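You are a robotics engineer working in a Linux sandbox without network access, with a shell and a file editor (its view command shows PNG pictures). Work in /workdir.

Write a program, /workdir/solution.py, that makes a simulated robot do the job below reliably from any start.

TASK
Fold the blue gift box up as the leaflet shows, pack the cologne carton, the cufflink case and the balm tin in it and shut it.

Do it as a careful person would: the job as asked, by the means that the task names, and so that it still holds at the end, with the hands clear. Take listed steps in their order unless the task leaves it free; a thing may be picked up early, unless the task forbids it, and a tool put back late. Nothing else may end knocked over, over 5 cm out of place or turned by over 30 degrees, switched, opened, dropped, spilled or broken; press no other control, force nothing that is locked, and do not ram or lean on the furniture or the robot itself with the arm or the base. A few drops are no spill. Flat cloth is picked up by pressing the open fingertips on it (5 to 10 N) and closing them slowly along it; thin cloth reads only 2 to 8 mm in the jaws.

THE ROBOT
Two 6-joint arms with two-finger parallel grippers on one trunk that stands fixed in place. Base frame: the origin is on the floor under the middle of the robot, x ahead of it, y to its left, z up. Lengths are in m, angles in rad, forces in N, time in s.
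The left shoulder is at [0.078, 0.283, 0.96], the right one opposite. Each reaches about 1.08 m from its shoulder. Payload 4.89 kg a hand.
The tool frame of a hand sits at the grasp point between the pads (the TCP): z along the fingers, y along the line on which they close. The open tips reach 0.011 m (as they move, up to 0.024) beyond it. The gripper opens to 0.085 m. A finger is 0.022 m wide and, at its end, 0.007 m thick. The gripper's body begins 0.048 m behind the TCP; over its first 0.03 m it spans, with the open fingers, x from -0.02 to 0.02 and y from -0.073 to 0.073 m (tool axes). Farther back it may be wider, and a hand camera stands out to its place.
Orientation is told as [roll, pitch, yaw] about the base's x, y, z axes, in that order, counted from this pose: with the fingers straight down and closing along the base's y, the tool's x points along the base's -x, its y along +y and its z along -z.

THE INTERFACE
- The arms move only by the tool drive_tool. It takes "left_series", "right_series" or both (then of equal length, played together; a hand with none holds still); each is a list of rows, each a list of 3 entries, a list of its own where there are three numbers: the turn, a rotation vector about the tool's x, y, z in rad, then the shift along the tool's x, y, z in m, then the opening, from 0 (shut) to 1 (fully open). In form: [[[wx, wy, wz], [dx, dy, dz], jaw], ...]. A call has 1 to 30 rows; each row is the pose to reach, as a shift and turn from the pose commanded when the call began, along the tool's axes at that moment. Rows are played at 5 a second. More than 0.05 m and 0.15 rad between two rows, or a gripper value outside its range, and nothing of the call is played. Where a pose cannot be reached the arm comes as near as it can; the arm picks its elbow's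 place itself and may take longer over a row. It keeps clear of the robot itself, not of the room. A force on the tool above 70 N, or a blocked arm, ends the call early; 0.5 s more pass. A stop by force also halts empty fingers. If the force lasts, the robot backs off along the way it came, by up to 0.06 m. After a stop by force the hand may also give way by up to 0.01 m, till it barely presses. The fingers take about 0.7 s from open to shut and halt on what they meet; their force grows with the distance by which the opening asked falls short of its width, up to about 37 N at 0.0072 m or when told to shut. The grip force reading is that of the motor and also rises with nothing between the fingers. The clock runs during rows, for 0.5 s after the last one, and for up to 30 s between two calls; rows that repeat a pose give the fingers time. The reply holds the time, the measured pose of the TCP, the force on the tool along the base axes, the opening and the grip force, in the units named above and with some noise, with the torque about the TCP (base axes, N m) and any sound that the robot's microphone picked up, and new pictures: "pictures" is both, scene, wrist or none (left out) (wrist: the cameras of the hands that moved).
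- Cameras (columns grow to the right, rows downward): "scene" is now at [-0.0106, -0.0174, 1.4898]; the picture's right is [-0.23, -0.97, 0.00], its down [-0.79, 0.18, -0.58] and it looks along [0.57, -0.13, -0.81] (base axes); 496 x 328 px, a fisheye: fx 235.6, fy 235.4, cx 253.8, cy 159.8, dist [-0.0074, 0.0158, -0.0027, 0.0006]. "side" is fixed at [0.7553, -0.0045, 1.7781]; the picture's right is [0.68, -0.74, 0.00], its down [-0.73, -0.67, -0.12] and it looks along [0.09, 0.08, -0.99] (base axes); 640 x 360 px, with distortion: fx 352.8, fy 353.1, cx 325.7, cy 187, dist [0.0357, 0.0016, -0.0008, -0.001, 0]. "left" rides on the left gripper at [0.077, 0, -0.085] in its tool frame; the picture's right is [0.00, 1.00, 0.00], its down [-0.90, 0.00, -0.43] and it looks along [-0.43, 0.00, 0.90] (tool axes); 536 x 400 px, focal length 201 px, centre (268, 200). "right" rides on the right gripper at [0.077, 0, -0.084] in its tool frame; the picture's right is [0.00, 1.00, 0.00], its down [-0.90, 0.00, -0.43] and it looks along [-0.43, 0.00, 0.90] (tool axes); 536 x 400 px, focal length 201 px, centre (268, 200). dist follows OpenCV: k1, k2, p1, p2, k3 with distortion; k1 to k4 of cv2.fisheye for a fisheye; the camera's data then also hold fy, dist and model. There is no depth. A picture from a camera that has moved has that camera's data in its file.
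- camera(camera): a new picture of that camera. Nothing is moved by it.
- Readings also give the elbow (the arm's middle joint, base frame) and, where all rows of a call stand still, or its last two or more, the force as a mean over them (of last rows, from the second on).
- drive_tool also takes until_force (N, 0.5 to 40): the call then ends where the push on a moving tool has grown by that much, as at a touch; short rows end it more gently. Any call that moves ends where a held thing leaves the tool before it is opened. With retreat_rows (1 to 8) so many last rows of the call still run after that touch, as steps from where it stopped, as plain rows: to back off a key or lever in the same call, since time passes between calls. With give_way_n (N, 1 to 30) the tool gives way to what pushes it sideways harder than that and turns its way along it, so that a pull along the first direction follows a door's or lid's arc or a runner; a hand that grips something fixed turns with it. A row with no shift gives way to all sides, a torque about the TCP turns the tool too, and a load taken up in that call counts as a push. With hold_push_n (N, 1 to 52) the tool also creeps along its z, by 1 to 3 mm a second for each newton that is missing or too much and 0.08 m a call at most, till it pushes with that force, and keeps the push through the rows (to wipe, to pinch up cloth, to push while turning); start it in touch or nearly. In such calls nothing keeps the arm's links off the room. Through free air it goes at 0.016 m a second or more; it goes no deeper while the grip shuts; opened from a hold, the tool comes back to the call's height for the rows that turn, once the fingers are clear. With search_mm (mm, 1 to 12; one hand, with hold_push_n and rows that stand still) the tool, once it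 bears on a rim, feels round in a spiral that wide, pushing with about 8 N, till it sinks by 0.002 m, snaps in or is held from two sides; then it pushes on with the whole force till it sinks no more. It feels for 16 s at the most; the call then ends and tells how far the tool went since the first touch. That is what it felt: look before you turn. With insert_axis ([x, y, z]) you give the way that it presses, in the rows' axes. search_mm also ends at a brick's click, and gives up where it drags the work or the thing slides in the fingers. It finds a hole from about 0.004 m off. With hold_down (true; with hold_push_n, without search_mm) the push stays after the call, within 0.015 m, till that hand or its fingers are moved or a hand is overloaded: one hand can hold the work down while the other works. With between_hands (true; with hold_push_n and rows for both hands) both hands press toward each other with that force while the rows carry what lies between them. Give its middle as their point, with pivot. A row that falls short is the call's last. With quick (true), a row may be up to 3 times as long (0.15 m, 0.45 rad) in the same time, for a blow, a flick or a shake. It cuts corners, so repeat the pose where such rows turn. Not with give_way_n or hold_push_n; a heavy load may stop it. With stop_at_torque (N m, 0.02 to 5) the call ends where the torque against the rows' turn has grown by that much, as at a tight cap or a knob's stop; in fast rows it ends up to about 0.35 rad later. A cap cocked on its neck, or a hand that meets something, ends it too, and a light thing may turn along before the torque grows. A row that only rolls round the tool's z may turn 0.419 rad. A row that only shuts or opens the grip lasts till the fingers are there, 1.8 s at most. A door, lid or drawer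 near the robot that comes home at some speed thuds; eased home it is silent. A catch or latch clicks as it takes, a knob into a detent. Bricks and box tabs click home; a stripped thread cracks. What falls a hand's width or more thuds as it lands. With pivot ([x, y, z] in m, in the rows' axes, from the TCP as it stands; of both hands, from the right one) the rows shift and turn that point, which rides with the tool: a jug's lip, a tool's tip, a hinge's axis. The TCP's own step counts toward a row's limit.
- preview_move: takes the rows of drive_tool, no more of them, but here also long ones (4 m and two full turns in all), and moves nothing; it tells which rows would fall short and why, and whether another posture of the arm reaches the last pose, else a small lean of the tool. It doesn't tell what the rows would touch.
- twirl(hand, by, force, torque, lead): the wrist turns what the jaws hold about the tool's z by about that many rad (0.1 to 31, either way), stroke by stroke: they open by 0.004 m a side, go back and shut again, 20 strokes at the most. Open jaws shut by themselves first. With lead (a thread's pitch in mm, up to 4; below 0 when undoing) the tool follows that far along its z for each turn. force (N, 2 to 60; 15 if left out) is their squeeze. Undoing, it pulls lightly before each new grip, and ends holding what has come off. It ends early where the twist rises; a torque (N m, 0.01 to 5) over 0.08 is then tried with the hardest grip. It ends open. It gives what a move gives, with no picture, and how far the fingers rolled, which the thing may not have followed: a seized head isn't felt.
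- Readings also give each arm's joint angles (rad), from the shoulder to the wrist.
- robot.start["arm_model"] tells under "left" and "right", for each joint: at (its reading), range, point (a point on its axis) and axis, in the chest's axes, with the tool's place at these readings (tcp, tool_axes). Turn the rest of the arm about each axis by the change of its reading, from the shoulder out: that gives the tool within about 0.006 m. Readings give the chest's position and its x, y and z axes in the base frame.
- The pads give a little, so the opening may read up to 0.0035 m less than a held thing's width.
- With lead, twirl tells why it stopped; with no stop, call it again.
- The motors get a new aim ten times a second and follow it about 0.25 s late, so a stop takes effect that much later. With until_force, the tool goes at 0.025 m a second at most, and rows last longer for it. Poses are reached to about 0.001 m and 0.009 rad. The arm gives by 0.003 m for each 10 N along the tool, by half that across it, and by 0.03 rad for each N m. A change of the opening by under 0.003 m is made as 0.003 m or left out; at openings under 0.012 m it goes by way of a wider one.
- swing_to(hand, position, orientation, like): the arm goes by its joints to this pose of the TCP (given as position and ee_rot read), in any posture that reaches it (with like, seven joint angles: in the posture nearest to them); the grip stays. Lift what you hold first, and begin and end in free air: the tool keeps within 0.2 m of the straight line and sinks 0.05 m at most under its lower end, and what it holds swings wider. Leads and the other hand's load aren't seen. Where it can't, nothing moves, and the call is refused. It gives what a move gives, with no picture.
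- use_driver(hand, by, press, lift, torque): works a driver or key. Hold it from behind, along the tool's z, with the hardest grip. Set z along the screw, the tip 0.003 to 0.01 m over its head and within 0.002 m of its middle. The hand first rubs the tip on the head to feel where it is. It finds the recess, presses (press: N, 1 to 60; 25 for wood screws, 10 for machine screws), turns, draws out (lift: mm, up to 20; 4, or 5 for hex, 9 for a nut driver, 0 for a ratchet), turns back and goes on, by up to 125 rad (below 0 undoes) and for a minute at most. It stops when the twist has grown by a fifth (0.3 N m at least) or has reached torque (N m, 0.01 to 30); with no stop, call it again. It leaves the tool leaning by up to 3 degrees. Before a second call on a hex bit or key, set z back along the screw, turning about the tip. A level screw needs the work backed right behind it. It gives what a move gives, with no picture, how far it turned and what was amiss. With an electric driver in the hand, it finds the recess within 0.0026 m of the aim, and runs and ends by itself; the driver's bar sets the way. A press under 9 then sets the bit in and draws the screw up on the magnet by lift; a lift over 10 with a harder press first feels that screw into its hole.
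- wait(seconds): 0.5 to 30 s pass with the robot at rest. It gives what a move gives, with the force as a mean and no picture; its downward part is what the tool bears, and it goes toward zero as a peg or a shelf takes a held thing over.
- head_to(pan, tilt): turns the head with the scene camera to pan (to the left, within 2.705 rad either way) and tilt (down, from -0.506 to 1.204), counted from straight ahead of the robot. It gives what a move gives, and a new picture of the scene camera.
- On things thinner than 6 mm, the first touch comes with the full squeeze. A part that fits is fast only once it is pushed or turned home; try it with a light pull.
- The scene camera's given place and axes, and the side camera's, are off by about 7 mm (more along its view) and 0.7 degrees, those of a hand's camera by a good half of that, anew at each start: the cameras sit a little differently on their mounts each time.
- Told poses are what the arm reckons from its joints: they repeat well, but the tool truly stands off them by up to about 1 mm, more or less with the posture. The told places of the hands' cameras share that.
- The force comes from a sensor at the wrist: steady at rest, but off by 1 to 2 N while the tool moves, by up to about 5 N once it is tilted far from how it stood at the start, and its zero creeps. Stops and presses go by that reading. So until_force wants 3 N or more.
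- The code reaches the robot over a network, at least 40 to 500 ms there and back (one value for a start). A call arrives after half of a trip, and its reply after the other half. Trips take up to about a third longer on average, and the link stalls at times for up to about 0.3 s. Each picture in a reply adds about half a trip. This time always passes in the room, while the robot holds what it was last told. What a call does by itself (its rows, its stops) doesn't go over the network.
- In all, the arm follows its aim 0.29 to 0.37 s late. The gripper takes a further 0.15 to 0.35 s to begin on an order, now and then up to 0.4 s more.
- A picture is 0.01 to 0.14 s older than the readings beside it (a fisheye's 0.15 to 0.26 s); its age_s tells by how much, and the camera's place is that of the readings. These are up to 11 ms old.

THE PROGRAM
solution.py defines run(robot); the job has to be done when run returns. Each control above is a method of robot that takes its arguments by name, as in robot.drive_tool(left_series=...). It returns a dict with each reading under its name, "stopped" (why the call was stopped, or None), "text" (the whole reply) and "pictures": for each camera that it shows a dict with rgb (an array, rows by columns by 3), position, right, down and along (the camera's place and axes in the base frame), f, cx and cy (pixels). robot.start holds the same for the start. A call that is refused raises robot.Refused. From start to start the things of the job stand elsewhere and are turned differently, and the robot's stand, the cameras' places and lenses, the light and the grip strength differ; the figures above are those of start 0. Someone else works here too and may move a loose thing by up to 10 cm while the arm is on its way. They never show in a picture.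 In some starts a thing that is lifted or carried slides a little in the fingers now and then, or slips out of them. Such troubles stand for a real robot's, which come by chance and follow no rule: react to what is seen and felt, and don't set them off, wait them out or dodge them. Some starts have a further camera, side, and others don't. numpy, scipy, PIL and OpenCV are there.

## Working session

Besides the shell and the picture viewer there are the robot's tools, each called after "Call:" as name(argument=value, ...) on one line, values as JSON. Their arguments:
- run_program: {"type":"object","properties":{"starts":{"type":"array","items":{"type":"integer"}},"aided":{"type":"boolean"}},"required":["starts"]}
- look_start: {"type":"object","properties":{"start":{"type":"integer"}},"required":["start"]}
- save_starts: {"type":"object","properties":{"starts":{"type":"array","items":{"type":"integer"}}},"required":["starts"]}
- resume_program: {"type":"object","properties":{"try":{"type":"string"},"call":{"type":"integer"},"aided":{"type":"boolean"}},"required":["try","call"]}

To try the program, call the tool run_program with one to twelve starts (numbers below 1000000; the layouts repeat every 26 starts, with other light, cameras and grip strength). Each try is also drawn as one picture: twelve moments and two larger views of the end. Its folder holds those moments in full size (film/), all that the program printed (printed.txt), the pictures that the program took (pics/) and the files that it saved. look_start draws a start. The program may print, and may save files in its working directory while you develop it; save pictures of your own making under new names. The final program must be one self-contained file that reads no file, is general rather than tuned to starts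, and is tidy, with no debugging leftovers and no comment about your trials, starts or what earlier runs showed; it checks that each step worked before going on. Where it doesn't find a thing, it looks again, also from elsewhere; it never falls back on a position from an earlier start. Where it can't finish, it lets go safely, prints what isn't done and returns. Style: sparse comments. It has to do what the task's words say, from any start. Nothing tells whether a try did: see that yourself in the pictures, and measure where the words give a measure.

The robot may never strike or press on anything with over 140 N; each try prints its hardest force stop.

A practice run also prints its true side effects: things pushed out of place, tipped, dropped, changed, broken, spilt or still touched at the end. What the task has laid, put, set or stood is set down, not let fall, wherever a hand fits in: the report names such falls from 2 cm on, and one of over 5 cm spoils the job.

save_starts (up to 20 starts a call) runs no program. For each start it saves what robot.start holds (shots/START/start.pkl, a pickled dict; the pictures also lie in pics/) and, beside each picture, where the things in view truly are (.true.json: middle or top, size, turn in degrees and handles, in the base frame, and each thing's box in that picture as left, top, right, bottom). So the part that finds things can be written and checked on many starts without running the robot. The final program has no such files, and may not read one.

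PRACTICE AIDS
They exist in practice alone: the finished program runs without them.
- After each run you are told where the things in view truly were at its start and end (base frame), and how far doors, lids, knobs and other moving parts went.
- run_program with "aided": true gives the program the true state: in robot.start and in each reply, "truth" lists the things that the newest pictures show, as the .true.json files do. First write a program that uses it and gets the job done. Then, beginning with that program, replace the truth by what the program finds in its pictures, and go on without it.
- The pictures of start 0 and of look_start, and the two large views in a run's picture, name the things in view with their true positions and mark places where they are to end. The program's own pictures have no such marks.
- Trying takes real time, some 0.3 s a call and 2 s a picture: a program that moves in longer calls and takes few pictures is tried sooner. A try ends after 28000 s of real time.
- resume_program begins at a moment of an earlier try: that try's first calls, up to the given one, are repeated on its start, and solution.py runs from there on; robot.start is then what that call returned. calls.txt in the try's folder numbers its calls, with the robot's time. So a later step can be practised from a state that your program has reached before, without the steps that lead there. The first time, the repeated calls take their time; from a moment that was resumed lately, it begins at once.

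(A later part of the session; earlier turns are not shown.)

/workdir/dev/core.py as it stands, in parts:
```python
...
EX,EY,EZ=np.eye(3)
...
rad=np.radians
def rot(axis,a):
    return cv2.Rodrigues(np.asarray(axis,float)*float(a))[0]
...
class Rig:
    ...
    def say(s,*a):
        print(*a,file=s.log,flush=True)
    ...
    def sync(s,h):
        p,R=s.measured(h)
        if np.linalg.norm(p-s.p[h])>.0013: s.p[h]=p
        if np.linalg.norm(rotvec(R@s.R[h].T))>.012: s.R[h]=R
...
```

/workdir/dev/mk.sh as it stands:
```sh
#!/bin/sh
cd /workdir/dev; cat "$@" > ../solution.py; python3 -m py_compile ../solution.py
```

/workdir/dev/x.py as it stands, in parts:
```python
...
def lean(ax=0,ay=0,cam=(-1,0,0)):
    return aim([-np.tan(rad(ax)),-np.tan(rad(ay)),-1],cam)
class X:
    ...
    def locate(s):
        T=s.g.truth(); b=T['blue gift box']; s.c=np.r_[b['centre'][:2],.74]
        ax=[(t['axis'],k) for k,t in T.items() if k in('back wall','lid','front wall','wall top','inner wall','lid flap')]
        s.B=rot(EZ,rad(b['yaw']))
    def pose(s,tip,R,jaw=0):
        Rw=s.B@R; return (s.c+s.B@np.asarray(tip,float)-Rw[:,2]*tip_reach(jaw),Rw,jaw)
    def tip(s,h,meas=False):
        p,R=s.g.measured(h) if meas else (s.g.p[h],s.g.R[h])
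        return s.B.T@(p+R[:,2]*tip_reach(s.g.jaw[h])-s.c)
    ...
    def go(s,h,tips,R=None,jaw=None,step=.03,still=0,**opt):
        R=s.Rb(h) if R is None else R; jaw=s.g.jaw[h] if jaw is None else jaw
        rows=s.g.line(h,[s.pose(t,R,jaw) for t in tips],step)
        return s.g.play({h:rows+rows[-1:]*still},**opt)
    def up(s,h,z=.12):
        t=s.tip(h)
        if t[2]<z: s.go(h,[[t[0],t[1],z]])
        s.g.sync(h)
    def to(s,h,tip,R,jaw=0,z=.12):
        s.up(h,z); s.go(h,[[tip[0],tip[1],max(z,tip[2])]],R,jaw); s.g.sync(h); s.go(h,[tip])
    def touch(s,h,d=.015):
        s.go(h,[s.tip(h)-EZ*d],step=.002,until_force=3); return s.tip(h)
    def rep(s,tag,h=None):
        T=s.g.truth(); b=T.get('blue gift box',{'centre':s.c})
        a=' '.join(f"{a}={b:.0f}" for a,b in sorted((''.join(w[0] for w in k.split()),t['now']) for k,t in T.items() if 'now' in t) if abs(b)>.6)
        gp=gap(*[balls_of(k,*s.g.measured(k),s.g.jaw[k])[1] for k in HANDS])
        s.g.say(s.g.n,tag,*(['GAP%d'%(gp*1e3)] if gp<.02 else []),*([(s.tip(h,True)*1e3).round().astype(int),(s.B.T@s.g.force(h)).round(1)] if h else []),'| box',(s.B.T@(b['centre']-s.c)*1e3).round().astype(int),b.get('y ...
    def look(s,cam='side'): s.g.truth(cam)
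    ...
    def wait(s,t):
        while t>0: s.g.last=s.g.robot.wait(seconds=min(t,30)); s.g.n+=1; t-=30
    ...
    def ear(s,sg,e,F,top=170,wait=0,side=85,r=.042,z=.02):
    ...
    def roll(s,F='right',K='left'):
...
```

Call:
resume_program(try="019_start15", call=134, aided=true)

```text
start 15: the program ran to its end; ended at 354 s after 10 calls; force stops 0; side effects: gift box is still touched; picture: runs/020_start15/film.png
truly, at the start (base frame, m): blue gift box middle [0.592, -0.046, 0.741], turned -10.0 degrees; cologne carton middle [0.808, -0.024, 0.751], turned 67.0 degrees; blue gift box inside top [0.592, -0.044, 0.743], turned -10.0 degrees; cufflink case middle [0.386, 0.066, 0.751], turned 143.0 degrees; balm tin middle [0.929, -0.083, 0.75], turned 164.0 degrees; blue gift box inner wall middle [0.566, -0.193, 0.741], turned to -0.0 degrees (shut 90.0, open 0.0); blue gift box wall top middle [0.571, -0.164, 0.741], turned to -0.0 degrees (shut 90.0, open 0.0); blue gift box right front ear middle [0.693, -0.154, 0.741], turned to -0.0 degrees (shut 90.0, open 0.0); blue gift box front wall middle [0.576, -0.135, 0.741], turned to -0.0 degrees (shut 90.0, open 0.0); blue gift box left lid wing middle [0.518, 0.149, 0.741], turned to 0.0 degrees (shut 90.0, open 0.0); blue gift box lid middle [0.622, 0.128, 0.741], turned to -0.0 degrees (shut 90.0, open 0.0); blue gift box left back ear middle [0.491, 0.063, 0.741], turned to 0.0 degrees (shut 90.0, open 0.0); blue gift box lid flap middle [0.636, 0.208, 0.741], turned to -0.0 degrees (shut 90.0, open 0.0); blue gift box back wall middle [0.607, 0.044, 0.741], turned to -0.0 degrees (shut 90.0, open 0.0); blue gift box right side middle [0.708, -0.066, 0.741], turned to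 -0.0 degrees (shut 90.0, open 0.0); blue gift box left front ear middle [0.46, -0.114, 0.741], turned to -0.0 degrees (shut 90.0, open 0.0)
truly, at the end (base frame, m): blue gift box middle [0.6, -0.045, 0.741], turned -10.0 degrees; cologne carton middle [0.808, -0.024, 0.751], turned 67.0 degrees; blue gift box inside top [0.6, -0.044, 0.743], turned -10.0 degrees; cufflink case middle [0.386, 0.066, 0.751], turned 143.0 degrees; balm tin middle [0.929, -0.083, 0.75], turned 164.0 degrees; blue gift box back wall middle [0.615, 0.044, 0.741], turned to 0.0 degrees (shut 90.0, open 0.0); blue gift box wall top middle [0.589, -0.105, 0.795], turned to 75.6 degrees (shut 90.0, open 0.0); blue gift box inner wall middle [0.59, -0.102, 0.77], turned to 103.4 degrees (shut 90.0, open 0.0); blue gift box right side middle [0.691, -0.061, 0.768], turned to 88.5 degrees (shut 90.0, open 0.0); blue gift box left side middle [0.509, -0.029, 0.768], turned to 88.5 degrees (shut 90.0, open 0.0); blue gift box front wall middle [0.589, -0.109, 0.768], turned to 89.6 degrees (shut 90.0, open 0.0); blue gift box right back ear middle [0.706, 0.027, 0.768], turned to -0.7 degrees (shut 90.0, open 0.0); blue gift box left back ear middle [0.52, 0.06, 0.768], turned to -9.4 degrees (shut 90.0, open 0.0); blue gift box right front ear middle [0.651, -0.116, 0.769], turned to 89.6 degrees (shut 90.0, open 0.0); blue gift box left front ear middle [0.527, -0.094, 0.769], turned to 89.6 degrees (shut 90.0, open 0.0); blue gift box lid middle [0.63, 0.128, 0.742], turned to -0.0 degrees (shut 90.0, open 0.0)
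truly, parts that move: blue gift box inner wall turns from 90 (shut) to 0 (open) degrees: -0 at the start, -0 to 108.8 on the way, 103.4 at the end; blue gift box wall top turns from 90 (shut) to 0 (open) degrees: -0 at the start, -0 to 95.9 on the way, 75.6 at the end; blue gift box right front ear turns from 90 (shut) to 0 (open) degrees: -0 at the start, -0 to 105.6 on the way, 89.6 at the end; blue gift box front wall turns from 90 (shut) to 0 (open) degrees: -0 at the start, -0 to 92.1 on the way, 89.6 at the end; blue gift box left lid wing turns from 90 (shut) to 0 (open) degrees: 0 at the start, 0 to 0 on the way, 0 at the end; blue gift box lid turns from 90 (shut) to 0 (open) degrees: -0 at the start, -0 to -0 on the way, -0 at the end; blue gift box left back ear turns from 90 (shut) to 0 (open) degrees: 0 at the start, -9.4 to 0 on the way, -9.4 at the end; blue gift box lid flap turns from 90 (shut) to 0 (open) degrees: -0 at the start, -0 to -0 on the way, -0 at the end
```

```bash
cd /workdir; dev/lg; ls runs/020*/pics; tail -3 runs/020*/calls.txt
```

```text
runs/020_start15
1 shut 10.8 GAP14 [  1 -60  17] [-1.3  0.2 -3. ] | box [1 0 2] -10.0 0 fw=90 iw=108 lbe=-9 lfe=90 ls=88 rbe=-1 rfe=90 rs=88 wt=70
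2 shut 9.4 GAP14 [  1 -61  18] [ 0.6 -3.7 -4.6] | box [1 0 2] -10.0 1 fw=90 iw=109 lbe=-9 lfe=90 ls=88 rbe=-1 rfe=90 rs=88 wt=72
3 shut 9.4 GAP13 [  1 -60  20] [ 1.3 -1.4 -7.6] | box [1 0 3] -10.0 1 bw=2 fw=90 iw=109 lbe=-9 lfe=90 ls=88 rbe=-1 rfe=90 rs=88 wt=71
4 shut 9.7 GAP12 [  1 -60  21] [ 1.5 -1.9 -9.2] | box [1 0 4] -10.0 2 bw=2 fw=90 iw=109 lbe=-9 lfe=90 ls=88 rbe=-1 rfe=90 rs=88 wt=71
5 shut 9.4 GAP13 [  1 -60  18] [ 0.9 -4.8 -5.2] | box [1 0 2] -10.0 1 bw=1 fw=90 iw=108 lbe=-9 lfe=90 ls=88 rbe=-1 rfe=90 rs=88 wt=72
6 shut 9.4 GAP14 [  1 -60  17] [-0.2 -5.2 -0.4] | box [1 1 1] -10.0 0 fw=90 iw=108 lbe=-9 lfe=90 ls=88 rbe=-1 rfe=90 rs=88 wt=72
7 shut 9.4 GAP13 [  1 -60  17] [-1.9 -6.3  7.4] | box [1 1 1] -10.0 0 fw=90 iw=108 lbe=-9 lfe=90 ls=88 rbe=-1 rfe=90 rs=88 wt=73
9 rel [  1 -57 120] [-0.1  0.1 -0.3] | box [1 1 1] -10.0 0 fw=90 iw=104 lbe=-9 lfe=90 ls=88 rbe=-1 rfe=90 rs=88 wt=76
10 end | box [1 1 1] -10.0 0 fw=90 iw=103 lbe=-9 lfe=90 ls=88 rbe=-1 rfe=90 rs=88 wt=76
181_right.json
181_right.png
142 350.7 s drive_tool
143 352.6 s drive_tool
144 353.1 s camera
```

```bash
cd /workdir
cat > dev/r.py <<'E'
def run(robot):
    x=X(robot); g=x.g; F='right'; g.jaw[F]=0
    t=x.tip(F)
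    x.go(F,[t+EZ*.003],jaw=0,still=3); x.rep('shut %.1f'%(g.last[F+'_grip_width']*1e3),F); g.say(g.last['text'],[k for k in g.last])
    x.go(F,[t],jaw=.4,still=4); x.up(F,.075); x.rep('rel',F)
    x.go(F,[[0,-.058,.075]],jaw=0,still=3)
    for z in(.060,.057,.054,.051,.048,.045):
        x.go(F,[[0,-.058,z]],still=2); x.rep('press',F); g.say([l for l in g.last['text'].split('\n') if 'sound' in l or 'click' in l or 'hear' in l])
    x.up(F); x.rep('rel',F)
    x.go('left',[[0,.1,.15]]); x.go(F,[[0,.0,.11]],lean(0,0,cam=-EY),1,still=3)
    x.look('right'); x.rep('end')
E
dev/mk.sh core.py kin.py x.py r.py
```

```text
(no output)
```

Call:
resume_program(try="019_start15", call=134, aided=true)

```text
start 15: the program ran to its end; ended at 362 s after 14 calls; force stops 0; side effects: none; picture: runs/021_start15/film.png
truly, at the start (base frame, m): blue gift box middle [0.592, -0.046, 0.741], turned -10.0 degrees; cologne carton middle [0.808, -0.024, 0.751], turned 67.0 degrees; blue gift box inside top [0.592, -0.044, 0.743], turned -10.0 degrees; cufflink case middle [0.386, 0.066, 0.751], turned 143.0 degrees; balm tin middle [0.929, -0.083, 0.75], turned 164.0 degrees; blue gift box inner wall middle [0.566, -0.193, 0.741], turned to -0.0 degrees (shut 90.0, open 0.0); blue gift box wall top middle [0.571, -0.164, 0.741], turned to -0.0 degrees (shut 90.0, open 0.0); blue gift box right front ear middle [0.693, -0.154, 0.741], turned to -0.0 degrees (shut 90.0, open 0.0); blue gift box front wall middle [0.576, -0.135, 0.741], turned to -0.0 degrees (shut 90.0, open 0.0); blue gift box left lid wing middle [0.518, 0.149, 0.741], turned to 0.0 degrees (shut 90.0, open 0.0); blue gift box lid middle [0.622, 0.128, 0.741], turned to -0.0 degrees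 (shut 90.0, open 0.0); blue gift box left back ear middle [0.491, 0.063, 0.741], turned to 0.0 degrees (shut 90.0, open 0.0); blue gift box lid flap middle [0.636, 0.208, 0.741], turned to -0.0 degrees (shut 90.0, open 0.0); blue gift box back wall middle [0.607, 0.044, 0.741], turned to -0.0 degrees (shut 90.0, open 0.0); blue gift box right side middle [0.708, -0.066, 0.741], turned to -0.0 degrees (shut 90.0, open 0.0); blue gift box left front ear middle [0.46, -0.114, 0.741], turned to -0.0 degrees (shut 90.0, open 0.0)
truly, at the end (base frame, m): blue gift box middle [0.599, -0.043, 0.742], turned -10.0 degrees; cologne carton middle [0.808, -0.024, 0.751], turned 67.0 degrees; blue gift box inside top [0.6, -0.041, 0.743], turned -10.0 degrees; cufflink case middle [0.386, 0.066, 0.751], turned 143.0 degrees; balm tin middle [0.929, -0.083, 0.75], turned 164.0 degrees; blue gift box wall top middle [0.589, -0.103, 0.795], turned to 88.2 degrees (shut 90.0, open 0.0); blue gift box inner wall middle [0.589, -0.099, 0.769], turned to 91.0 degrees (shut 90.0, open 0.0); blue gift box front wall middle [0.588, -0.106, 0.768], turned to 89.5 degrees (shut 90.0, open 0.0); blue gift box left front ear middle [0.527, -0.092, 0.768], turned to 89.6 degrees (shut 90.0, open 0.0); blue gift box right side middle [0.69, -0.059, 0.768], turned to 89.1 degrees (shut 90.0, open 0.0); blue gift box left side middle [0.509, -0.027, 0.768], turned to 89.1 degrees (shut 90.0, open 0.0); blue gift box back wall middle [0.615, 0.046, 0.742], turned to 0.0 degrees (shut 90.0, open 0.0); blue gift box right back ear middle [0.706, 0.03, 0.768], turned to -0.7 degrees (shut 90.0, open 0.0); blue gift box left back ear middle [0.52, 0.062, 0.768], turned to -9.4 degrees (shut 90.0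, open 0.0); blue gift box lid middle [0.63, 0.131, 0.742], turned to -0.0 degrees (shut 90.0, open 0.0); blue gift box right lid wing middle [0.735, 0.115, 0.742], turned to 0.0 degrees (shut 90.0, open 0.0)
truly, parts that move: blue gift box inner wall turns from 90 (shut) to 0 (open) degrees: -0 at the start, -0 to 109.4 on the way, 91 at the end; blue gift box wall top turns from 90 (shut) to 0 (open) degrees: -0 at the start, -0 to 88.2 on the way, 88.2 at the end; blue gift box right front ear turns from 90 (shut) to 0 (open) degrees: -0 at the start, -0 to -0 on the way, -0 at the end; blue gift box front wall turns from 90 (shut) to 0 (open) degrees: -0 at the start, -0 to 90.4 on the way, 89.5 at the end; blue gift box left lid wing turns from 90 (shut) to 0 (open) degrees: 0 at the start, 0 to 0 on the way, 0 at the end; blue gift box lid turns from 90 (shut) to 0 (open) degrees: -0 at the start, -0 to -0 on the way, -0 at the end; blue gift box left back ear turns from 90 (shut) to 0 (open) degrees: 0 at the start, -9.4 to 0 on the way, -9.4 at the end; blue gift box lid flap turns from 90 (shut) to 0 (open) degrees: -0 at the start, -0 to -0 on the way, -0 at the end
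```

```bash
cd /workdir; dev/lg 600; ls runs/021*/pics; tail -3 runs/021*/calls.txt
```

```text
runs/021_start15
1 shut 10.4 GAP14 [  1 -61  17] [-1.2  0.3 -3.7] | box [1 0 2] -10.0 0 fw=90 iw=109 lbe=-9 lfe=90 ls=88 rbe=-1 rs=88 wt=69
time_s: 336.8
left_position: [0.607, -0.008, 0.7636]
left_ee_rot: [-0.62, -0.005, -0.171]
left_contact_force: [-0.8, 0.0, 18.9]
left_mean force: [-1.26, -0.32, 19.2]
left_torque: [-0.27, -0.06, 0.24]
left_grip_width: 0.0
left_finger_force: 17.5
left_joint angles: [0.258, 0.757, 0.0, 1.747, 2.573, 0.955, 0.108]
left_elbow: [0.3411, 0.3391, 1.269]
right_position: [0.5896, -0.1057, 0.7809]
right_ee_rot: [-0.005, 0.004, -0.176]
right_contact_force: [-2.6, -3.1, -3.4]
right_mean force: [-1.17, 0.49, -3.7]
right_torque: [-0.02, 0.0, 0.03]
right_grip_width: 0.0104
right_finger_force: 15.3
right_joint angles: [0.318, 0.593, 0.0, 1.805, 2.393, 1.574, 0.494]
right_elbow: [0.2839, -0.3389, 1.312]
right joints allow a turn about the tool's z of: [2.443, -3.491]
chest position: [-0.0005, -0.0001, 0.9599]
chest axes: [[1.0, 0.0, 0.0004], [0.0, 1.0, 0.0001], [-0.0004, -0.0001, 1.0]]
head pan, tilt: [-0.162, 0.901] ['stopped', 'text', 'time_s', 'left_position', 'left_ee_rot', 'left_contact_force', 'left_mean force', 'left_torque', 'left_grip_width', 'left_finger_force', 'left_joint angles', 'left_elbow', 'right_position', 'right_ee_rot', 'right_contact_force', 'right_mean force', 'right_torque', 'right_grip_width', 'right_finger_force', 'right_joint angles', 'right_elbow', "right joints allow a turn about the tool's z of", 'chest position', 'chest axes', 'head pan, tilt', 'truth', 'pictures']
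3 rel [  1 -58  75] [-0.4 -0.1 -0.4] | box [1 0 1] -10.0 0 fw=90 iw=101 lbe=-9 lfe=90 ls=89 rbe=-1 rs=89 wt=78
5 press [  0 -60  61] [ 0.1 -0.   0.4] | box [1 0 1] -10.0 0 fw=90 iw=100 lbe=-9 lfe=90 ls=89 rbe=-1 rs=89 wt=78
[]
6 press [  1 -59  57] [-0.2  0.1  0.8] | box [1 0 1] -10.0 0 fw=90 iw=100 lbe=-9 lfe=90 ls=89 rbe=-1 rs=89 wt=79
[]
  !! 7 ['heard: click, click']
7 press [  1 -59  57] [-0.7 -0.4  5.6] | box [1 0 1] -10.0 0 fw=90 iw=98 lbe=-9 lfe=90 ls=89 rbe=-1 rs=89 wt=81
['heard: click, click']
8 press [  1 -58  57] [-2.5 -1.  13.1] | box [1 0 1] -10.0 0 fw=90 iw=98 lbe=-9 lfe=90 ls=89 rbe=-1 rs=89 wt=81
[]
9 press [  1 -58  56] [-3.4 -0.1 17.8] | box [1 0 1] -10.0 0 fw=90 iw=97 lbe=-9 lfe=90 ls=89 rbe=-1 rs=89 wt=82
[]
10 press [  1 -58  56] [-4.8 -0.1 24.5] | box [1 0 1] -10.0 0 fw=90 iw=92 lbe=-9 lfe=91 ls=89 rbe=-1 rs=89 wt=87
[]
11 rel [  0 -59 120] [-0.3 -0.1 -0.5] | box [1 0 1] -10.0 0 fw=90 iw=91 lbe=-9 lfe=90 ls=89 rbe=-1 rs=89 wt=88
SHORT 12 left [-0.3 -0.6 -7.5] [0.6 0.2 0. ] [-0.9  1.2 -0.2]
14 end | box [-1  3  2] -10.0 0 fw=90 iw=91 lbe=-9 lfe=90 ls=89 rbe=-1 rs=89 wt=88
186_right.json
186_right.png
146 357.0 s drive_tool
147 361.6 s drive_tool
148 362.0 s camera
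```

```bash
cd /workdir
cat >> dev/x.py <<'E'
    def fold(s,F,K,H,u,L,at,Rk,Rf,lift=44,stop=70,sink=.013,pre=12,touch=True):
        g=s.g; s.locate(); H=np.array([*H,.0015])
        s.up(F); s.up(K); s.to(K,[*at,.02],Rk)
        s.to(F,H-u*(L+.011+.01)+EZ*.006,Rf); z0=max(-.001,s.touch(F,.009)[2]); s.go(F,[s.tip(F)*[1,1,0]+EZ*z0])
        tk=s.touch(K,.025); s.go(K,[tk-EZ*.014],step=.003,still=2); s.rep('hold',K)
        t=s.tip(F)+u*.005; f0=s.F(F)
        for i in range(10):
            t=t+u*.002; s.go(F,[t],still=2); f=-(s.F(F)-f0)@u
            if f>4: break
        s.rep('edge',F); t=t+u*(pre-f)*.0003
        for seg in np.split(np.r_[0,.045,.11,np.linspace(.18,1,10)]*lift,[4,7,10]):
            s.go(F,[t+u*L*(1-np.cos(rad(a)))+EZ*L*np.sin(rad(a)) for a in seg],still=1); s.rep('lift',F)
            r=u*np.cos(rad(seg[-1]))-EZ*np.sin(rad(seg[-1])); f=-(s.F(F)-f0)@r
            t=t+r*np.clip((pre-f)*.0003,-.002,.002)
        s.go(F,[s.tip(F)-u*L*.55],step=.01); s.locate(); H[2]+=z0
        arc=lambda a,r:H-u*(r*np.cos(rad(a))+.011)+EZ*r*np.sin(rad(a))
        s.go(K,[s.tip(K)+EZ*.005])
        s.go(F,[arc(0,L+.01)+EZ*.001]); s.rep('rel',F)
        for seg in np.array_split(np.linspace(15,stop,10),3):
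            p=[arc(a,L-.001)-EZ*sink for a in seg]
            for q in p: q[2]=max(q[2],z0+.002)
            s.go(F,p,step=.006); s.rep('push',F)
        return arc
    def over(s,F,arc,L,R,top=165,wait=15,shift=np.zeros(3)):
        r=L-.012
        s.go(F,[arc(a,r)+shift for a in range(80,141,10)],R,step=.01); s.rep('140',F)
        p=arc(140,r+.008)+shift; p[2]=arc(top,L)[2]+.0015
        s.go(F,[p],step=.005,still=2); s.rep('top',F); s.wait(wait); s.rep('held',F)
        s.go(F,[arc(a,r)+shift for a in range(135,59,-15)]+[arc(60,L+.02)+shift],step=.015); s.up(F); s.rep('rel',F)
    def tray(s):
        F='right'
        arc=s.fold(F,'left',(0,.064),EY,.1295,(0,.1),lean(0,40),lean(cam=-EY),lift=36,stop=88,sink=.018,pre=9)
        s.go(F,[arc(a,.1285)-EZ*.018 for a in(90,92)],still=2); s.rep('top',F); s.wait(15)
        s.go(F,[arc(a,.1285)-EZ*.018 for a in range(80,29,-10)]+[arc(30,.16)],step=.015); s.up(F,.17); s.rep('rel',F)
E
cat > dev/r.py <<'E'
def run(robot):
    x=X(robot); g=x.g; g.jaw['right']=0
    x.up('left',.13); x.go('left',[[0,.15,.13]],lean())
    x.to('right',[0,-.061,.065],lean(0,-30)); t=x.touch('right'); x.go('right',[t-EZ*.007],step=.003,still=1); x.rep('hold','right')
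    x.ear(-1,1,'left',160,15,side=89)
    x.ear(1,1,'left',160,15,side=89)
    x.tray()
    x.look('scene'); x.rep('end')
E
dev/mk.sh core.py kin.py x.py r.py
```

```text
(no output)
```

Call:
resume_program(try="021_start15", call=145, aided=true)

```text
start 15: the program ran to its end; ended at 505 s after 48 calls; force stops 0; side effects: gift box back is still touched; picture: runs/022_start15/film.png
truly, at the start (base frame, m): blue gift box middle [0.592, -0.046, 0.741], turned -10.0 degrees; cologne carton middle [0.808, -0.024, 0.751], turned 67.0 degrees; blue gift box inside top [0.592, -0.044, 0.743], turned -10.0 degrees; cufflink case middle [0.386, 0.066, 0.751], turned 143.0 degrees; balm tin middle [0.929, -0.083, 0.75], turned 164.0 degrees; blue gift box inner wall middle [0.566, -0.193, 0.741], turned to -0.0 degrees (shut 90.0, open 0.0); blue gift box wall top middle [0.571, -0.164, 0.741], turned to -0.0 degrees (shut 90.0, open 0.0); blue gift box right front ear middle [0.693, -0.154, 0.741], turned to -0.0 degrees (shut 90.0, open 0.0); blue gift box front wall middle [0.576, -0.135, 0.741], turned to -0.0 degrees (shut 90.0, open 0.0); blue gift box left lid wing middle [0.518, 0.149, 0.741], turned to 0.0 degrees (shut 90.0, open 0.0); blue gift box lid middle [0.622, 0.128, 0.741], turned to -0.0 degrees (shut 90.0, open 0.0); blue gift box left back ear middle [0.491, 0.063, 0.741], turned to 0.0 degrees (shut 90.0, open 0.0); blue gift box lid flap middle [0.636, 0.208, 0.741], turned to -0.0 degrees (shut 90.0, open 0.0); blue gift box back wall middle [0.607, 0.044, 0.741], turned to -0.0 degrees (shut 90.0, open 0.0); blue gift box right side middle [0.708, -0.066, 0.741], turned to -0.0 degrees (shut 90.0, open 0.0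); blue gift box left front ear middle [0.46, -0.114, 0.741], turned to -0.0 degrees (shut 90.0, open 0.0)
truly, at the end (base frame, m): blue gift box middle [0.604, -0.024, 0.788], turned -10.0 degrees; cologne carton middle [0.808, -0.024, 0.751], turned 67.0 degrees; blue gift box inside top [0.604, -0.022, 0.788], turned -10.0 degrees; cufflink case middle [0.386, 0.066, 0.751], turned 143.0 degrees; balm tin middle [0.929, -0.083, 0.75], turned 164.0 degrees; blue gift box back wall middle [0.616, 0.046, 0.741], turned to 46.1 degrees (shut 90.0, open 0.0); blue gift box lid middle [0.631, 0.13, 0.742], turned to 1.0 degrees (shut 90.0, open 0.0); blue gift box right back ear middle [0.676, 0.023, 0.765], turned to 96.2 degrees (shut 90.0, open 0.0); blue gift box left back ear middle [0.552, 0.045, 0.765], turned to 95.9 degrees (shut 90.0, open 0.0); blue gift box front wall middle [0.599, -0.049, 0.853], turned to 89.5 degrees (shut 90.0, open 0.0); blue gift box wall top middle [0.603, -0.028, 0.869], turned to 88.2 degrees (shut 90.0, open 0.0); blue gift box inner wall middle [0.6, -0.044, 0.848], turned to 91.0 degrees (shut 90.0, open 0.0); blue gift box right lid wing middle [0.736, 0.114, 0.743], turned to 0.1 degrees (shut 90.0, open 0.0); blue gift box left lid wing middle [0.526, 0.151, 0.743], turned to 0.1 degrees (shut 90.0, open 0.0); blue gift box right side middle [0.698, -0.021, 0.806], turned to 89.1 degrees (shut 90.0, open 0.0); blue gift box left side middle [0.517, 0.01, 0.806], turned to 89.2 degrees (shut 90.0, open 0.0)
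truly, parts that move: blue gift box inner wall turns from 90 (shut) to 0 (open) degrees: -0 at the start, -0 to 109.4 on the way, 91 at the end; blue gift box wall top turns from 90 (shut) to 0 (open) degrees: -0 at the start, -0 to 88.2 on the way, 88.2 at the end; blue gift box right front ear turns from 90 (shut) to 0 (open) degrees: -0 at the start, -0 to -0 on the way, -0 at the end; blue gift box front wall turns from 90 (shut) to 0 (open) degrees: -0 at the start, -0 to 90.5 on the way, 89.5 at the end; blue gift box left lid wing turns from 90 (shut) to 0 (open) degrees: 0 at the start, 0 to 0.1 on the way, 0.1 at the end; blue gift box lid turns from 90 (shut) to 0 (open) degrees: -0 at the start, -0 to 2.8 on the way, 1 at the end; blue gift box left back ear turns from 90 (shut) to 0 (open) degrees: 0 at the start, -9.4 to 162.4 on the way, 95.9 at the end; blue gift box lid flap turns from 90 (shut) to 0 (open) degrees: -0 at the start, -0 to -0 on the way, 0 at the end
```

```bash
cd /workdir; dev/lg; ls runs/022*/pics; tail -3 runs/022*/calls.txt
```

```text
runs/022_start15
SHORT 1 left [-1.3 -0.6 -7.9] [0.6 0.2 0. ] [-0.4  1.9 -0.4]
6 hold [  1 -62  56] [-3.8 -2.6 15. ] | box [-1  1  1] -10.0 0 fw=90 iw=91 lbe=-9 lfe=90 ls=89 rbe=-1 rs=89 wt=88
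8 ear0 [-123   93   21] [-0.5  0.9  1.1] | box [0 0 1] -10.0 0 fw=90 iw=91 lbe=-9 lfe=90 ls=89 rbe=-1 rs=89 wt=88
9 ear90 [-50  68  20] [-1.7  1.5  0.5] | box [1 0 1] -10.0 0 fw=90 iw=91 lbe=101 lfe=90 ls=89 rbe=-1 rs=89 wt=88
10 ear160 [-65  28  12] [0.2 0.6 0.1] | box [1 0 1] -10.0 0 fw=90 iw=91 lbe=162 lfe=90 ls=89 rbe=-1 rs=89 wt=88
11 held [-65  28  12] [0.2 0.5 0.1] | box [1 0 1] -10.0 0 fw=90 iw=91 lbe=162 lfe=90 ls=89 rbe=-1 rs=89 wt=88
13 rel [-68  90  90] [-0.4  0.6 -0.2] | box [1 0 1] -10.0 0 fw=90 iw=91 lbe=97 lfe=90 ls=89 rbe=-1 rs=89 wt=88
16 ear0 [123  92  20] [-0.4 -0.1  0.7] | box [0 0 1] -10.0 0 fw=90 iw=91 lbe=97 lfe=90 ls=89 rbe=-1 rs=89 wt=88
17 ear90 [50 69 20] [-0.2  2.2 -0.3] | box [0 0 2] -10.0 0 fw=90 iw=91 lbe=97 lfe=90 ls=89 rbe=101 rs=89 wt=88
18 ear160 [65 27 11] [-1.5  0.9  0.8] | box [0 0 1] -10.0 0 fw=90 iw=91 lbe=97 lfe=90 ls=89 rbe=163 rs=89 wt=88
19 held [65 27 11] [-1.5  0.7  0.7] | box [0 0 1] -10.0 0 fw=90 iw=91 lbe=97 lfe=90 ls=89 rbe=163 rs=89 wt=88
21 rel [68 89 91] [-0.6  0.4 -0.1] | box [0 0 1] -10.0 0 fw=90 iw=91 lbe=97 lfe=90 ls=89 rbe=98 rs=89 wt=88
31 hold [  0 100   5] [-8.9  0.3 33.3] | box [0 1 1] -10.0 0 fw=90 iw=91 lbe=97 lfe=90 ls=89 rbe=98 wt=88
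33 edge [ -1 -79   1] [-1.4 -6.9  2.5] | box [0 1 2] -10.0 0 fw=90 iw=91 lbe=97 lfe=90 ls=89 rbe=98 rs=89 wt=88
34 lift [  0 -77  15] [-0.2 -0.6 -0.4] | box [0 1 5] -10.0 3 bw=3 fw=90 iw=91 lbe=97 lfe=90 ls=89 rbe=98 rs=89 wt=88
35 lift [  0 -71  37] [-1.4 -5.  -0.1] | box [ 0  2 15] -10.0 13 bw=12 fw=90 iw=91 lbe=97 lfe=90 ls=89 rbe=97 rs=89 wt=88
36 lift [  0 -63  57] [ -2.  -10.2   2.8] | box [ 0  6 26] -10.0 22 bw=22 fw=90 iw=91 lbe=97 lfe=90 ls=89 rbe=97 rs=89 wt=88
37 lift [  0 -51  77] [-2.2 -8.8  4.1] | box [ 0 11 36] -10.0 32 bw=32 fw=90 iw=91 lbe=97 lfe=90 ls=89 rbe=97 wt=88
40 rel [ -1 -87   3] [-0.  -0.3  0.6] | box [ 0  0 12] -10.0 9 bw=9 fw=90 iw=91 lbe=97 lfe=90 ls=89 rbe=97 wt=88
41 push [  0 -48  66] [ 0.3 -6.   2.1] | box [ 1 13 42] -10.0 39 bw=39 fw=90 iw=91 lbe=96 lfe=90 ls=89 rbe=97 rs=89 wt=88
42 push [ 0 -4 99] [ 0.4 -1.6 -0.5] | box [ 1 36 59] -10.0 65 bw=65 fw=90 iw=91 lbe=96 lfe=90 ls=89 rbe=96 rs=89 wt=88
43 push [ -1  49 112] [-0.3 -1.5  0.3] | box [ 0 62 66] -10.0 89 bw=89 fw=90 iw=91 lbe=96 lfe=90 ls=89 rbe=96 rs=89 wt=88
44 top [  0  57 113] [-0.5 -3.4  1.9] | box [ 0 67 68] -10.0 93 bw=91 fw=90 iw=91 l=3 lbe=96 lfe=90 ls=89 rbe=96 rs=89 wt=88
47 rel [ -1 -85 171] [-0.3 -0.2 -0.3] | box [ 1 19 48] -10.0 46 bw=46 fw=90 iw=91 l=1 lbe=96 ls=89 rbe=96 rs=89 wt=88
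48 end | box [ 1 19 48] -10.0 46 bw=46 fw=90 iw=91 l=1 lbe=96 ls=89 rbe=96 rs=89 wt=88
238_scene.json
238_scene.png
191 502.8 s drive_tool
192 504.5 s drive_tool
193 505.0 s camera
```

```bash
cd /workdir; python3 - <<'E'
s=open('/workdir/dev/x.py').read()
s=s.replace("""        s.B=rot(EZ,rad(b['yaw']))
""","""        s.B=rot(EZ,rad(b['yaw'])); s.c=s.c-s.B@EY*.064*(1-np.cos(rad(b['tilt'])))
""")
s+='''    def wing(s,sg):
        F='right'; u=-sg*EX; s.up(F,.17)
        arc=s.fold(F,'left',(sg*.087,.192),u,.0445,(-sg*.03,.195),lean(0,35),lean(),sink=.012,pre=13)
        s.over(F,arc,.0445,lean(0,-20),shift=-EY*.005)
    def flap(s):
        F='left'; s.up(F); s.go(F,[[0,.3,.13]],lean(cam=EY))
        arc=s.fold(F,'right',(0,.2349),-EY,.044,(0,.15),lean(0,-22),lean(cam=EY),sink=.012,pre=15)
        s.over(F,arc,.044,lean(0,20,cam=EY))
'''
open('/workdir/dev/x.py','w').write(s)
E
cat > dev/r.py <<'E'
def run(robot):
    x=X(robot); g=x.g
    x.go('left',[x.tip('left')+[0,.02,.03]]); g.sync('left'); x.go('left',[[0,.2,.06]])
    x.wing(-1); x.wing(1); x.flap()
    x.look('scene'); x.rep('end')
E
dev/mk.sh core.py kin.py x.py r.py
```

```text
(no output)
```

Call:
resume_program(try="022_start15", call=193, aided=true)

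```text
start 15: the program ran to its end; ended at 729 s after 89 calls; force stops 0; side effects: gift box lid is still touched; picture: runs/023_start15/film.png
truly, at the start (base frame, m): blue gift box middle [0.592, -0.046, 0.741], turned -10.0 degrees; cologne carton middle [0.808, -0.024, 0.751], turned 67.0 degrees; blue gift box inside top [0.592, -0.044, 0.743], turned -10.0 degrees; cufflink case middle [0.386, 0.066, 0.751], turned 143.0 degrees; balm tin middle [0.929, -0.083, 0.75], turned 164.0 degrees; blue gift box inner wall middle [0.566, -0.193, 0.741], turned to -0.0 degrees (shut 90.0, open 0.0); blue gift box wall top middle [0.571, -0.164, 0.741], turned to -0.0 degrees (shut 90.0, open 0.0); blue gift box right front ear middle [0.693, -0.154, 0.741], turned to -0.0 degrees (shut 90.0, open 0.0); blue gift box front wall middle [0.576, -0.135, 0.741], turned to -0.0 degrees (shut 90.0, open 0.0); blue gift box left lid wing middle [0.518, 0.149, 0.741], turned to 0.0 degrees (shut 90.0, open 0.0); blue gift box lid middle [0.622, 0.128, 0.741], turned to -0.0 degrees (shut 90.0, open 0.0); blue gift box left back ear middle [0.491, 0.063, 0.741], turned to 0.0 degrees (shut 90.0, open 0.0); blue gift box lid flap middle [0.636, 0.208, 0.741], turned to -0.0 degrees (shut 90.0, open 0.0); blue gift box back wall middle [0.607, 0.044, 0.741], turned to -0.0 degrees (shut 90.0, open 0.0); blue gift box right side middle [0.708, -0.066, 0.741], turned to -0.0 degrees (shut 90.0, open 0.0); blue gift box left front ear middle [0.46, -0.114, 0.741], turned to -0.0 degrees (shut 90.0, open 0.0)
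truly, at the end (base frame, m): blue gift box middle [0.605, -0.024, 0.788], turned -10.0 degrees; cologne carton middle [0.808, -0.024, 0.751], turned 67.0 degrees; blue gift box inside top [0.605, -0.022, 0.787], turned -10.0 degrees; cufflink case middle [0.386, 0.066, 0.751], turned 143.0 degrees; balm tin middle [0.929, -0.083, 0.75], turned 164.0 degrees; blue gift box lid middle [0.632, 0.13, 0.741], turned to 0.0 degrees (shut 90.0, open 0.0); blue gift box back wall middle [0.617, 0.046, 0.741], turned to 46.0 degrees (shut 90.0, open 0.0); blue gift box right back ear middle [0.677, 0.023, 0.765], turned to 96.1 degrees (shut 90.0, open 0.0); blue gift box left back ear middle [0.553, 0.045, 0.765], turned to 95.9 degrees (shut 90.0, open 0.0); blue gift box right lid wing middle [0.716, 0.118, 0.761], turned to 96.0 degrees (shut 90.0, open 0.0); blue gift box left lid wing middle [0.549, 0.148, 0.761], turned to 96.3 degrees (shut 90.0, open 0.0); blue gift box lid flap middle [0.642, 0.188, 0.764], turned to 90.4 degrees (shut 90.0, open 0.0); blue gift box right side middle [0.699, -0.021, 0.806], turned to 89.1 degrees (shut 90.0, open 0.0); blue gift box left side middle [0.517, 0.01, 0.806], turned to 89.1 degrees (shut 90.0, open 0.0); blue gift box wall top middle [0.604, -0.028, 0.868], turned to 88.2 degrees (shut 90.0, open 0.0); blue gift box inner wall middle [0.601, -0.044, 0.848], turned to 91.0 degrees (shut 90.0, open 0.0)
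truly, parts that move: blue gift box inner wall turns from 90 (shut) to 0 (open) degrees: -0 at the start, -0 to 91 on the way, 91 at the end; blue gift box wall top turns from 90 (shut) to 0 (open) degrees: -0 at the start, -0 to 88.2 on the way, 88.2 at the end; blue gift box right front ear turns from 90 (shut) to 0 (open) degrees: -0 at the start, -0 to -0 on the way, -0 at the end; blue gift box front wall turns from 90 (shut) to 0 (open) degrees: -0 at the start, -0 to 90.5 on the way, 89.5 at the end; blue gift box left lid wing turns from 90 (shut) to 0 (open) degrees: 0 at the start, 0 to 160.5 on the way, 96.3 at the end; blue gift box lid turns from 90 (shut) to 0 (open) degrees: -0 at the start, -0 to 2.8 on the way, 0 at the end; blue gift box left back ear turns from 90 (shut) to 0 (open) degrees: 0 at the start, -9.4 to 162.4 on the way, 95.9 at the end; blue gift box lid flap turns from 90 (shut) to 0 (open) degrees: -0 at the start, -0 to 151 on the way, 90.4 at the end
```

```bash
cd /workdir; dev/lg | sed -E 's/ (fw|iw|wt|lfe|rfe|ls|rs|lbe|rbe)=[0-9]+//g'; ls runs/023*/pics; tail -3 runs/023*/calls.txt
```

```text
runs/023_start15
SHORT 1 left [-0.9 -1.3 -8.5] [ 0.4  0.2 -0. ] [-0.2  1.8  0.1]
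11 hold [ 31 195   4] [-8.7 -0.3 33.4] | box [ 0 20 48] -10.0 46 bw=46
15 edge [-143  192    1] [-8.9 -0.6  2.7] | box [ 0 20 48] -10.0 46 bw=46
16 lift [-142  192    5] [-11.8   0.2  -0.4] | box [ 0 20 48] -10.0 46 bw=46 llw=6
17 lift [-140  192   15] [-14.4  -0.5   0.5] | box [ 1 20 48] -10.0 46 bw=46 llw=18
18 lift [-135  192   25] [-12.4  -1.    3.4] | box [ 1 20 48] -10.0 46 bw=46 llw=33
19 lift [-128  192   34] [-11.4  -2.4   6.9] | box [ 1 20 48] -10.0 46 bw=46 llw=47
22 rel [-153  192    3] [-0.1 -0.5  0.6] | box [ 0 20 48] -10.0 46 bw=46 llw=20
23 push [-136  192   14] [-2.9  0.3 -0.7] | box [ 0 20 48] -10.0 46 bw=46 llw=35
24 push [-126  191   24] [-4.1 -0.2  0. ] | box [ 0 20 48] -10.0 46 bw=46 llw=53
25 push [-114  192   31] [-3.  -0.4 -0.2] | box [ 0 20 48] -10.0 46 bw=46 llw=71
26 140 [-74 187  24] [-4.8 -0.3  2. ] | box [ 0 20 48] -10.0 46 bw=46 llw=142
27 top GAP19 [-67 187  15] [-3.9  0.1  2.7] | box [ 0 20 48] -10.0 46 bw=46 llw=160
28 held GAP19 [-67 187  15] [-2.9  0.2  2.7] | box [ 0 20 48] -10.0 46 bw=46 llw=160
30 rel [-131  187  120] [-1.3 -0.3 -0.1] | box [ 0 20 48] -10.0 46 bw=46 llw=96
40 hold [-30 196   4] [-5.8 -0.4 34.4] | box [ 0 20 48] -10.0 46 bw=46 llw=96
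44 edge [143 193   1] [9.4 2.4 0.2] | box [ 0 20 48] -10.0 46 bw=46 llw=96
45 lift [142 193   7] [11.4  3.4 -1.2] | box [ 0 20 48] -10.0 46 bw=46 llw=96 rlw=9
46 lift [140 193  17] [12.7  3.3  1. ] | box [ 0 20 48] -10.0 46 bw=46 llw=96 rlw=21
47 lift [135 193  26] [11.2  2.4  3.3] | box [ 0 20 48] -10.0 46 bw=46 llw=96 rlw=35
48 lift [128 193  34] [8.5 1.  4.8] | box [ 0 20 48] -10.0 46 bw=46 llw=96 rlw=49
51 rel [153 192   3] [-0.1 -0.2  0.8] | box [ 0 20 48] -10.0 46 bw=46 llw=96 rlw=22
52 push [135 192  13] [ 2.5  0.6 -0.6] | box [ 0 20 48] -10.0 46 bw=46 llw=96 rlw=35
53 push [126 192  24] [ 3.6  1.  -0.4] | box [ 0 20 48] -10.0 46 bw=46 llw=96 rlw=53
54 push [114 191  31] [ 3.   1.  -0.8] | box [ 0 20 48] -10.0 46 bw=46 llw=96 rlw=71
55 140 [ 74 186  23] [2.2 0.2 2.3] | box [ 0 20 48] -10.0 46 bw=46 llw=96 rlw=141
56 top [ 68 186  15] [1.7 0.1 2.8] | box [ 0 20 48] -10.0 46 bw=46 llw=96 rlw=160
57 held [ 67 186  15] [ 0.2 -1.2  2.9] | box [ 0 20 48] -10.0 46 bw=46 llw=96 rlw=160
59 rel [130 187 120] [-0.8 -0.1  0.2] | box [ 0 20 48] -10.0 46 bw=46 llw=96 rlw=96
69 hold [  0 149   4] [-7.1 -4.9 26.2] | box [ 0 20 48] -10.0 46 bw=46 llw=96 rlw=96
73 edge [ -1 290   1] [0.2 8.7 0. ] | box [ 0 20 48] -10.0 46 bw=46 llw=96 rlw=96
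74 lift [ -1 290   6] [ 1.1 13.1 -0.5] | box [ 0 20 48] -10.0 46 bw=46 lf=8 llw=96 rlw=96
75 lift [ -1 288  16] [-1.2 14.5  0.5] | box [ 0 20 48] -10.0 46 bw=46 lf=20 llw=96 rlw=96
76 lift [ -1 283  26] [-3.  14.4  5.1] | box [ 0 20 48] -10.0 46 bw=46 lf=35 llw=96 rlw=96
77 lift [ -1 276  34] [-1.9 12.7  8.1] | box [ 0 20 48] -10.0 46 bw=46 lf=48 llw=96 rlw=96
80 rel [  0 300   3] [0.6 0.1 0. ] | box [ 0 20 48] -10.0 46 bw=46 lf=21 llw=96 rlw=96
81 push [ -1 283  13] [-1.1  3.7 -0.1] | box [ 0 20 48] -10.0 46 bw=46 lf=36 llw=96 rlw=96
82 push [ -1 273  23] [ 0.7  4.1 -0.7] | box [ 0 20 48] -10.0 46 bw=46 lf=53 llw=96 rlw=96
83 push [ -1 261  30] [ 1.   3.6 -0.6] | box [ 0 20 48] -10.0 46 bw=46 lf=71 llw=96 rlw=96
84 140 [  0 221  24] [0.2 3.2 2.8] | box [ 0 20 48] -10.0 46 bw=46 lf=134 llw=96 rlw=96
85 top [  0 215  16] [0.3 2.1 2.8] | box [ 0 20 48] -10.0 46 bw=46 lf=150 llw=96 rlw=96
86 held [  0 215  16] [0.6 1.8 2.6] | box [ 0 20 48] -10.0 46 bw=46 lf=151 llw=96 rlw=96
88 rel [  0 278 121] [-0.4  1.5 -0.4] | box [ 0 20 48] -10.0 46 bw=46 lf=90 llw=96 rlw=96
89 end | box [ 0 20 48] -10.0 46 bw=46 lf=90 llw=96 rlw=96
240_scene.json
240_scene.png
335_scene.json
335_scene.png
280 725.9 s drive_tool
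281 727.8 s drive_tool
282 728.2 s camera
```

```bash
cd /workdir
cat >> dev/x.py <<'E'
    def reflap(s):
        F='left'; s.locate(); R=lean(0,20,cam=EY)
        arc=lambda a,r:np.array([0,.2349+r*np.cos(rad(a))+.011,.0025+r*np.sin(rad(a))])
        s.go(F,[arc(70,.05)+EZ*.02,arc(70,.04)],R)
        s.go(F,[arc(a,.032) for a in range(80,141,10)],R,step=.01)
        for p in([0,.208,.018],[0,.203,.014],[0,.2,.011],[0,.2,.008],[0,.2,.005]):
            s.go(F,[p],step=.005,still=1); s.rep('top',F)
        s.wait(15)
        s.go(F,[[0,.203,.02]]+[arc(a,.034) for a in range(135,59,-15)]+[arc(60,.08)],step=.015); s.up(F); s.rep('rel',F)
    def lower(s,F='right'):
        s.locate(); s.up(F,.17); R=lean()
        def at(t,d=.02):
            c,n=np.cos(rad(t)),np.sin(rad(t)); return [0,.064-.125*c+(.0545-d*.4)*n,.0015+.125*n+.0545*c-d]
        p=at(46); s.go(F,[[0,p[1],.17]],R,.6,still=2); s.go(F,[p]); s.rep('cage',F)
        for seg in([40,34,28],[22,16,10],[5,0]):
            s.go(F,[at(t) for t in seg],step=.01,still=1); s.rep('lower',F)
        s.go(F,[at(0)],jaw=0,still=4); s.rep('pinch %.1f'%(s.g.last[F+'_grip_width']*1e3),F)
        s.go(F,[at(0)],jaw=.4,still=3); s.up(F,.09); s.rep('rel',F)
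    def shut(s,F='left',K='right'):
        g=s.g; s.locate()
        s.to(K,[0,-.066,.07],lean(0,-35),z=.09); t=s.touch(K); s.go(K,[t-EZ*.01],step=.003,still=1); s.rep('hold',K)
        R=lean(0,0,cam=EY)
        arc=lambda a,r:np.array([0,.064+r*np.cos(rad(a))+.0125,r*np.sin(rad(a))])
        s.go(F,[[0,.24,.13],arc(44,.172)+[0,.01,-.018]],R)
        s.go(F,[arc(a,.172)-EZ*.018 for a in range(46,91,4)],step=.012,still=1); s.rep('up',F)
        arc=lambda a,r:np.array([0,.064+r*np.cos(rad(a))+.0125,.056+r*np.sin(rad(a))])
        s.go(F,[arc(a,.098) for a in range(95,131,5)],step=.012,still=1); s.rep('130',F)
        R=lean(0,20,cam=EY)
        for a in(140,150,155,160,164,168,172,176,178,180,182):
            s.go(F,[arc(a,.098)],R,step=.006,still=1); s.rep(a,F)
        s.go(F,[s.tip(F)-EZ*.004],still=2); s.rep('press',F)
        s.wait(15)
        s.up(F,.15); s.rep('rel',F); s.up(K,.15); s.rep('rel',F)
E
cat > dev/r.py <<'E'
def run(robot):
    x=X(robot); g=x.g
    x.reflap(); x.go('left',[[0,.28,.13]]); x.lower(); x.shut()
    x.look('scene'); x.rep('end')
E
dev/mk.sh core.py kin.py x.py r.py
cat > dev/lg <<'E'
#!/bin/sh
cd /workdir; d=$(ls -d runs/* | tail -1); echo $d; cat $d/log.txt | sed -E "s/ (${2:-none})=-?[0-9]+//g" | cut -c1-${1:-220}
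E
```

```text
(no output)
```

Call:
resume_program(try="023_start15", call=282, aided=true)

```text
start 15: the program ran to its end; ended at 846 s after 44 calls; force stops 0; side effects: none; picture: runs/024_start15/film.png
truly, at the start (base frame, m): blue gift box middle [0.592, -0.046, 0.741], turned -10.0 degrees; cologne carton middle [0.808, -0.024, 0.751], turned 67.0 degrees; blue gift box inside top [0.592, -0.044, 0.743], turned -10.0 degrees; cufflink case middle [0.386, 0.066, 0.751], turned 143.0 degrees; balm tin middle [0.929, -0.083, 0.75], turned 164.0 degrees; blue gift box inner wall middle [0.566, -0.193, 0.741], turned to -0.0 degrees (shut 90.0, open 0.0); blue gift box wall top middle [0.571, -0.164, 0.741], turned to -0.0 degrees (shut 90.0, open 0.0); blue gift box right front ear middle [0.693, -0.154, 0.741], turned to -0.0 degrees (shut 90.0, open 0.0); blue gift box front wall middle [0.576, -0.135, 0.741], turned to -0.0 degrees (shut 90.0, open 0.0); blue gift box left lid wing middle [0.518, 0.149, 0.741], turned to 0.0 degrees (shut 90.0, open 0.0); blue gift box lid middle [0.622, 0.128, 0.741], turned to -0.0 degrees (shut 90.0, open 0.0); blue gift box left back ear middle [0.491, 0.063, 0.741], turned to 0.0 degrees (shut 90.0, open 0.0); blue gift box lid flap middle [0.636, 0.208, 0.741], turned to -0.0 degrees (shut 90.0, open 0.0); blue gift box back wall middle [0.607, 0.044, 0.741], turned to -0.0 degrees (shut 90.0, open 0.0); blue gift box right side middle [0.708, -0.066, 0.741], turned to -0.0 degrees (shut 90.0, open 0.0); blue gift box left front ear middle [0.46, -0.114, 0.741], turned to -0.0 degrees (shut 90.0, open 0.0)
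truly, at the end (base frame, m): blue gift box middle [0.601, -0.039, 0.741], turned -10.0 degrees; cologne carton middle [0.808, -0.024, 0.751], turned 67.0 degrees; blue gift box inside top [0.601, -0.037, 0.743], turned -10.0 degrees; cufflink case middle [0.386, 0.066, 0.751], turned 143.0 degrees; balm tin middle [0.929, -0.083, 0.75], turned 164.0 degrees; blue gift box lid flap middle [0.608, 0.006, 0.885], turned to 103.5 degrees (shut 90.0, open 0.0); blue gift box wall top middle [0.591, -0.099, 0.795], turned to 87.5 degrees (shut 90.0, open 0.0); blue gift box lid middle [0.614, 0.041, 0.839], turned to 55.5 degrees (shut 90.0, open 0.0); blue gift box right lid wing middle [0.695, 0.008, 0.837], turned to 95.9 degrees (shut 90.0, open 0.0); blue gift box left lid wing middle [0.527, 0.036, 0.837], turned to 96.1 degrees (shut 90.0, open 0.0); blue gift box front wall middle [0.59, -0.102, 0.768], turned to 89.5 degrees (shut 90.0, open 0.0); blue gift box inner wall middle [0.591, -0.095, 0.769], turned to 91.7 degrees (shut 90.0, open 0.0); blue gift box right side middle [0.691, -0.054, 0.768], turned to 90.1 degrees (shut 90.0, open 0.0); blue gift box left side middle [0.511, -0.023, 0.768], turned to 90.1 degrees (shut 90.0, open 0.0); blue gift box right back ear middle [0.672, 0.01, 0.768], turned to 91.1 degrees (shut 90.0, open 0.0); blue gift box left back ear middle [0.55, 0.031, 0.768], turned to 91.1 degrees (shut 90.0, open 0.0)
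truly, parts that move: blue gift box inner wall turns from 90 (shut) to 0 (open) degrees: -0 at the start, -0 to 92.3 on the way, 91.7 at the end; blue gift box wall top turns from 90 (shut) to 0 (open) degrees: -0 at the start, -0 to 88.2 on the way, 87.5 at the end; blue gift box right front ear turns from 90 (shut) to 0 (open) degrees: -0 at the start, -0 to -0 on the way, -0 at the end; blue gift box front wall turns from 90 (shut) to 0 (open) degrees: -0 at the start, -0 to 89.5 on the way, 89.5 at the end; blue gift box left lid wing turns from 90 (shut) to 0 (open) degrees: 0 at the start, 0 to 160.5 on the way, 96.1 at the end; blue gift box lid turns from 90 (shut) to 0 (open) degrees: -0 at the start, -0 to 93.6 on the way, 55.5 at the end; blue gift box left back ear turns from 90 (shut) to 0 (open) degrees: 0 at the start, 0 to 95.9 on the way, 91.1 at the end; blue gift box lid flap turns from 90 (shut) to 0 (open) degrees: -0 at the start, -0 to 172 on the way, 103.5 at the end
```

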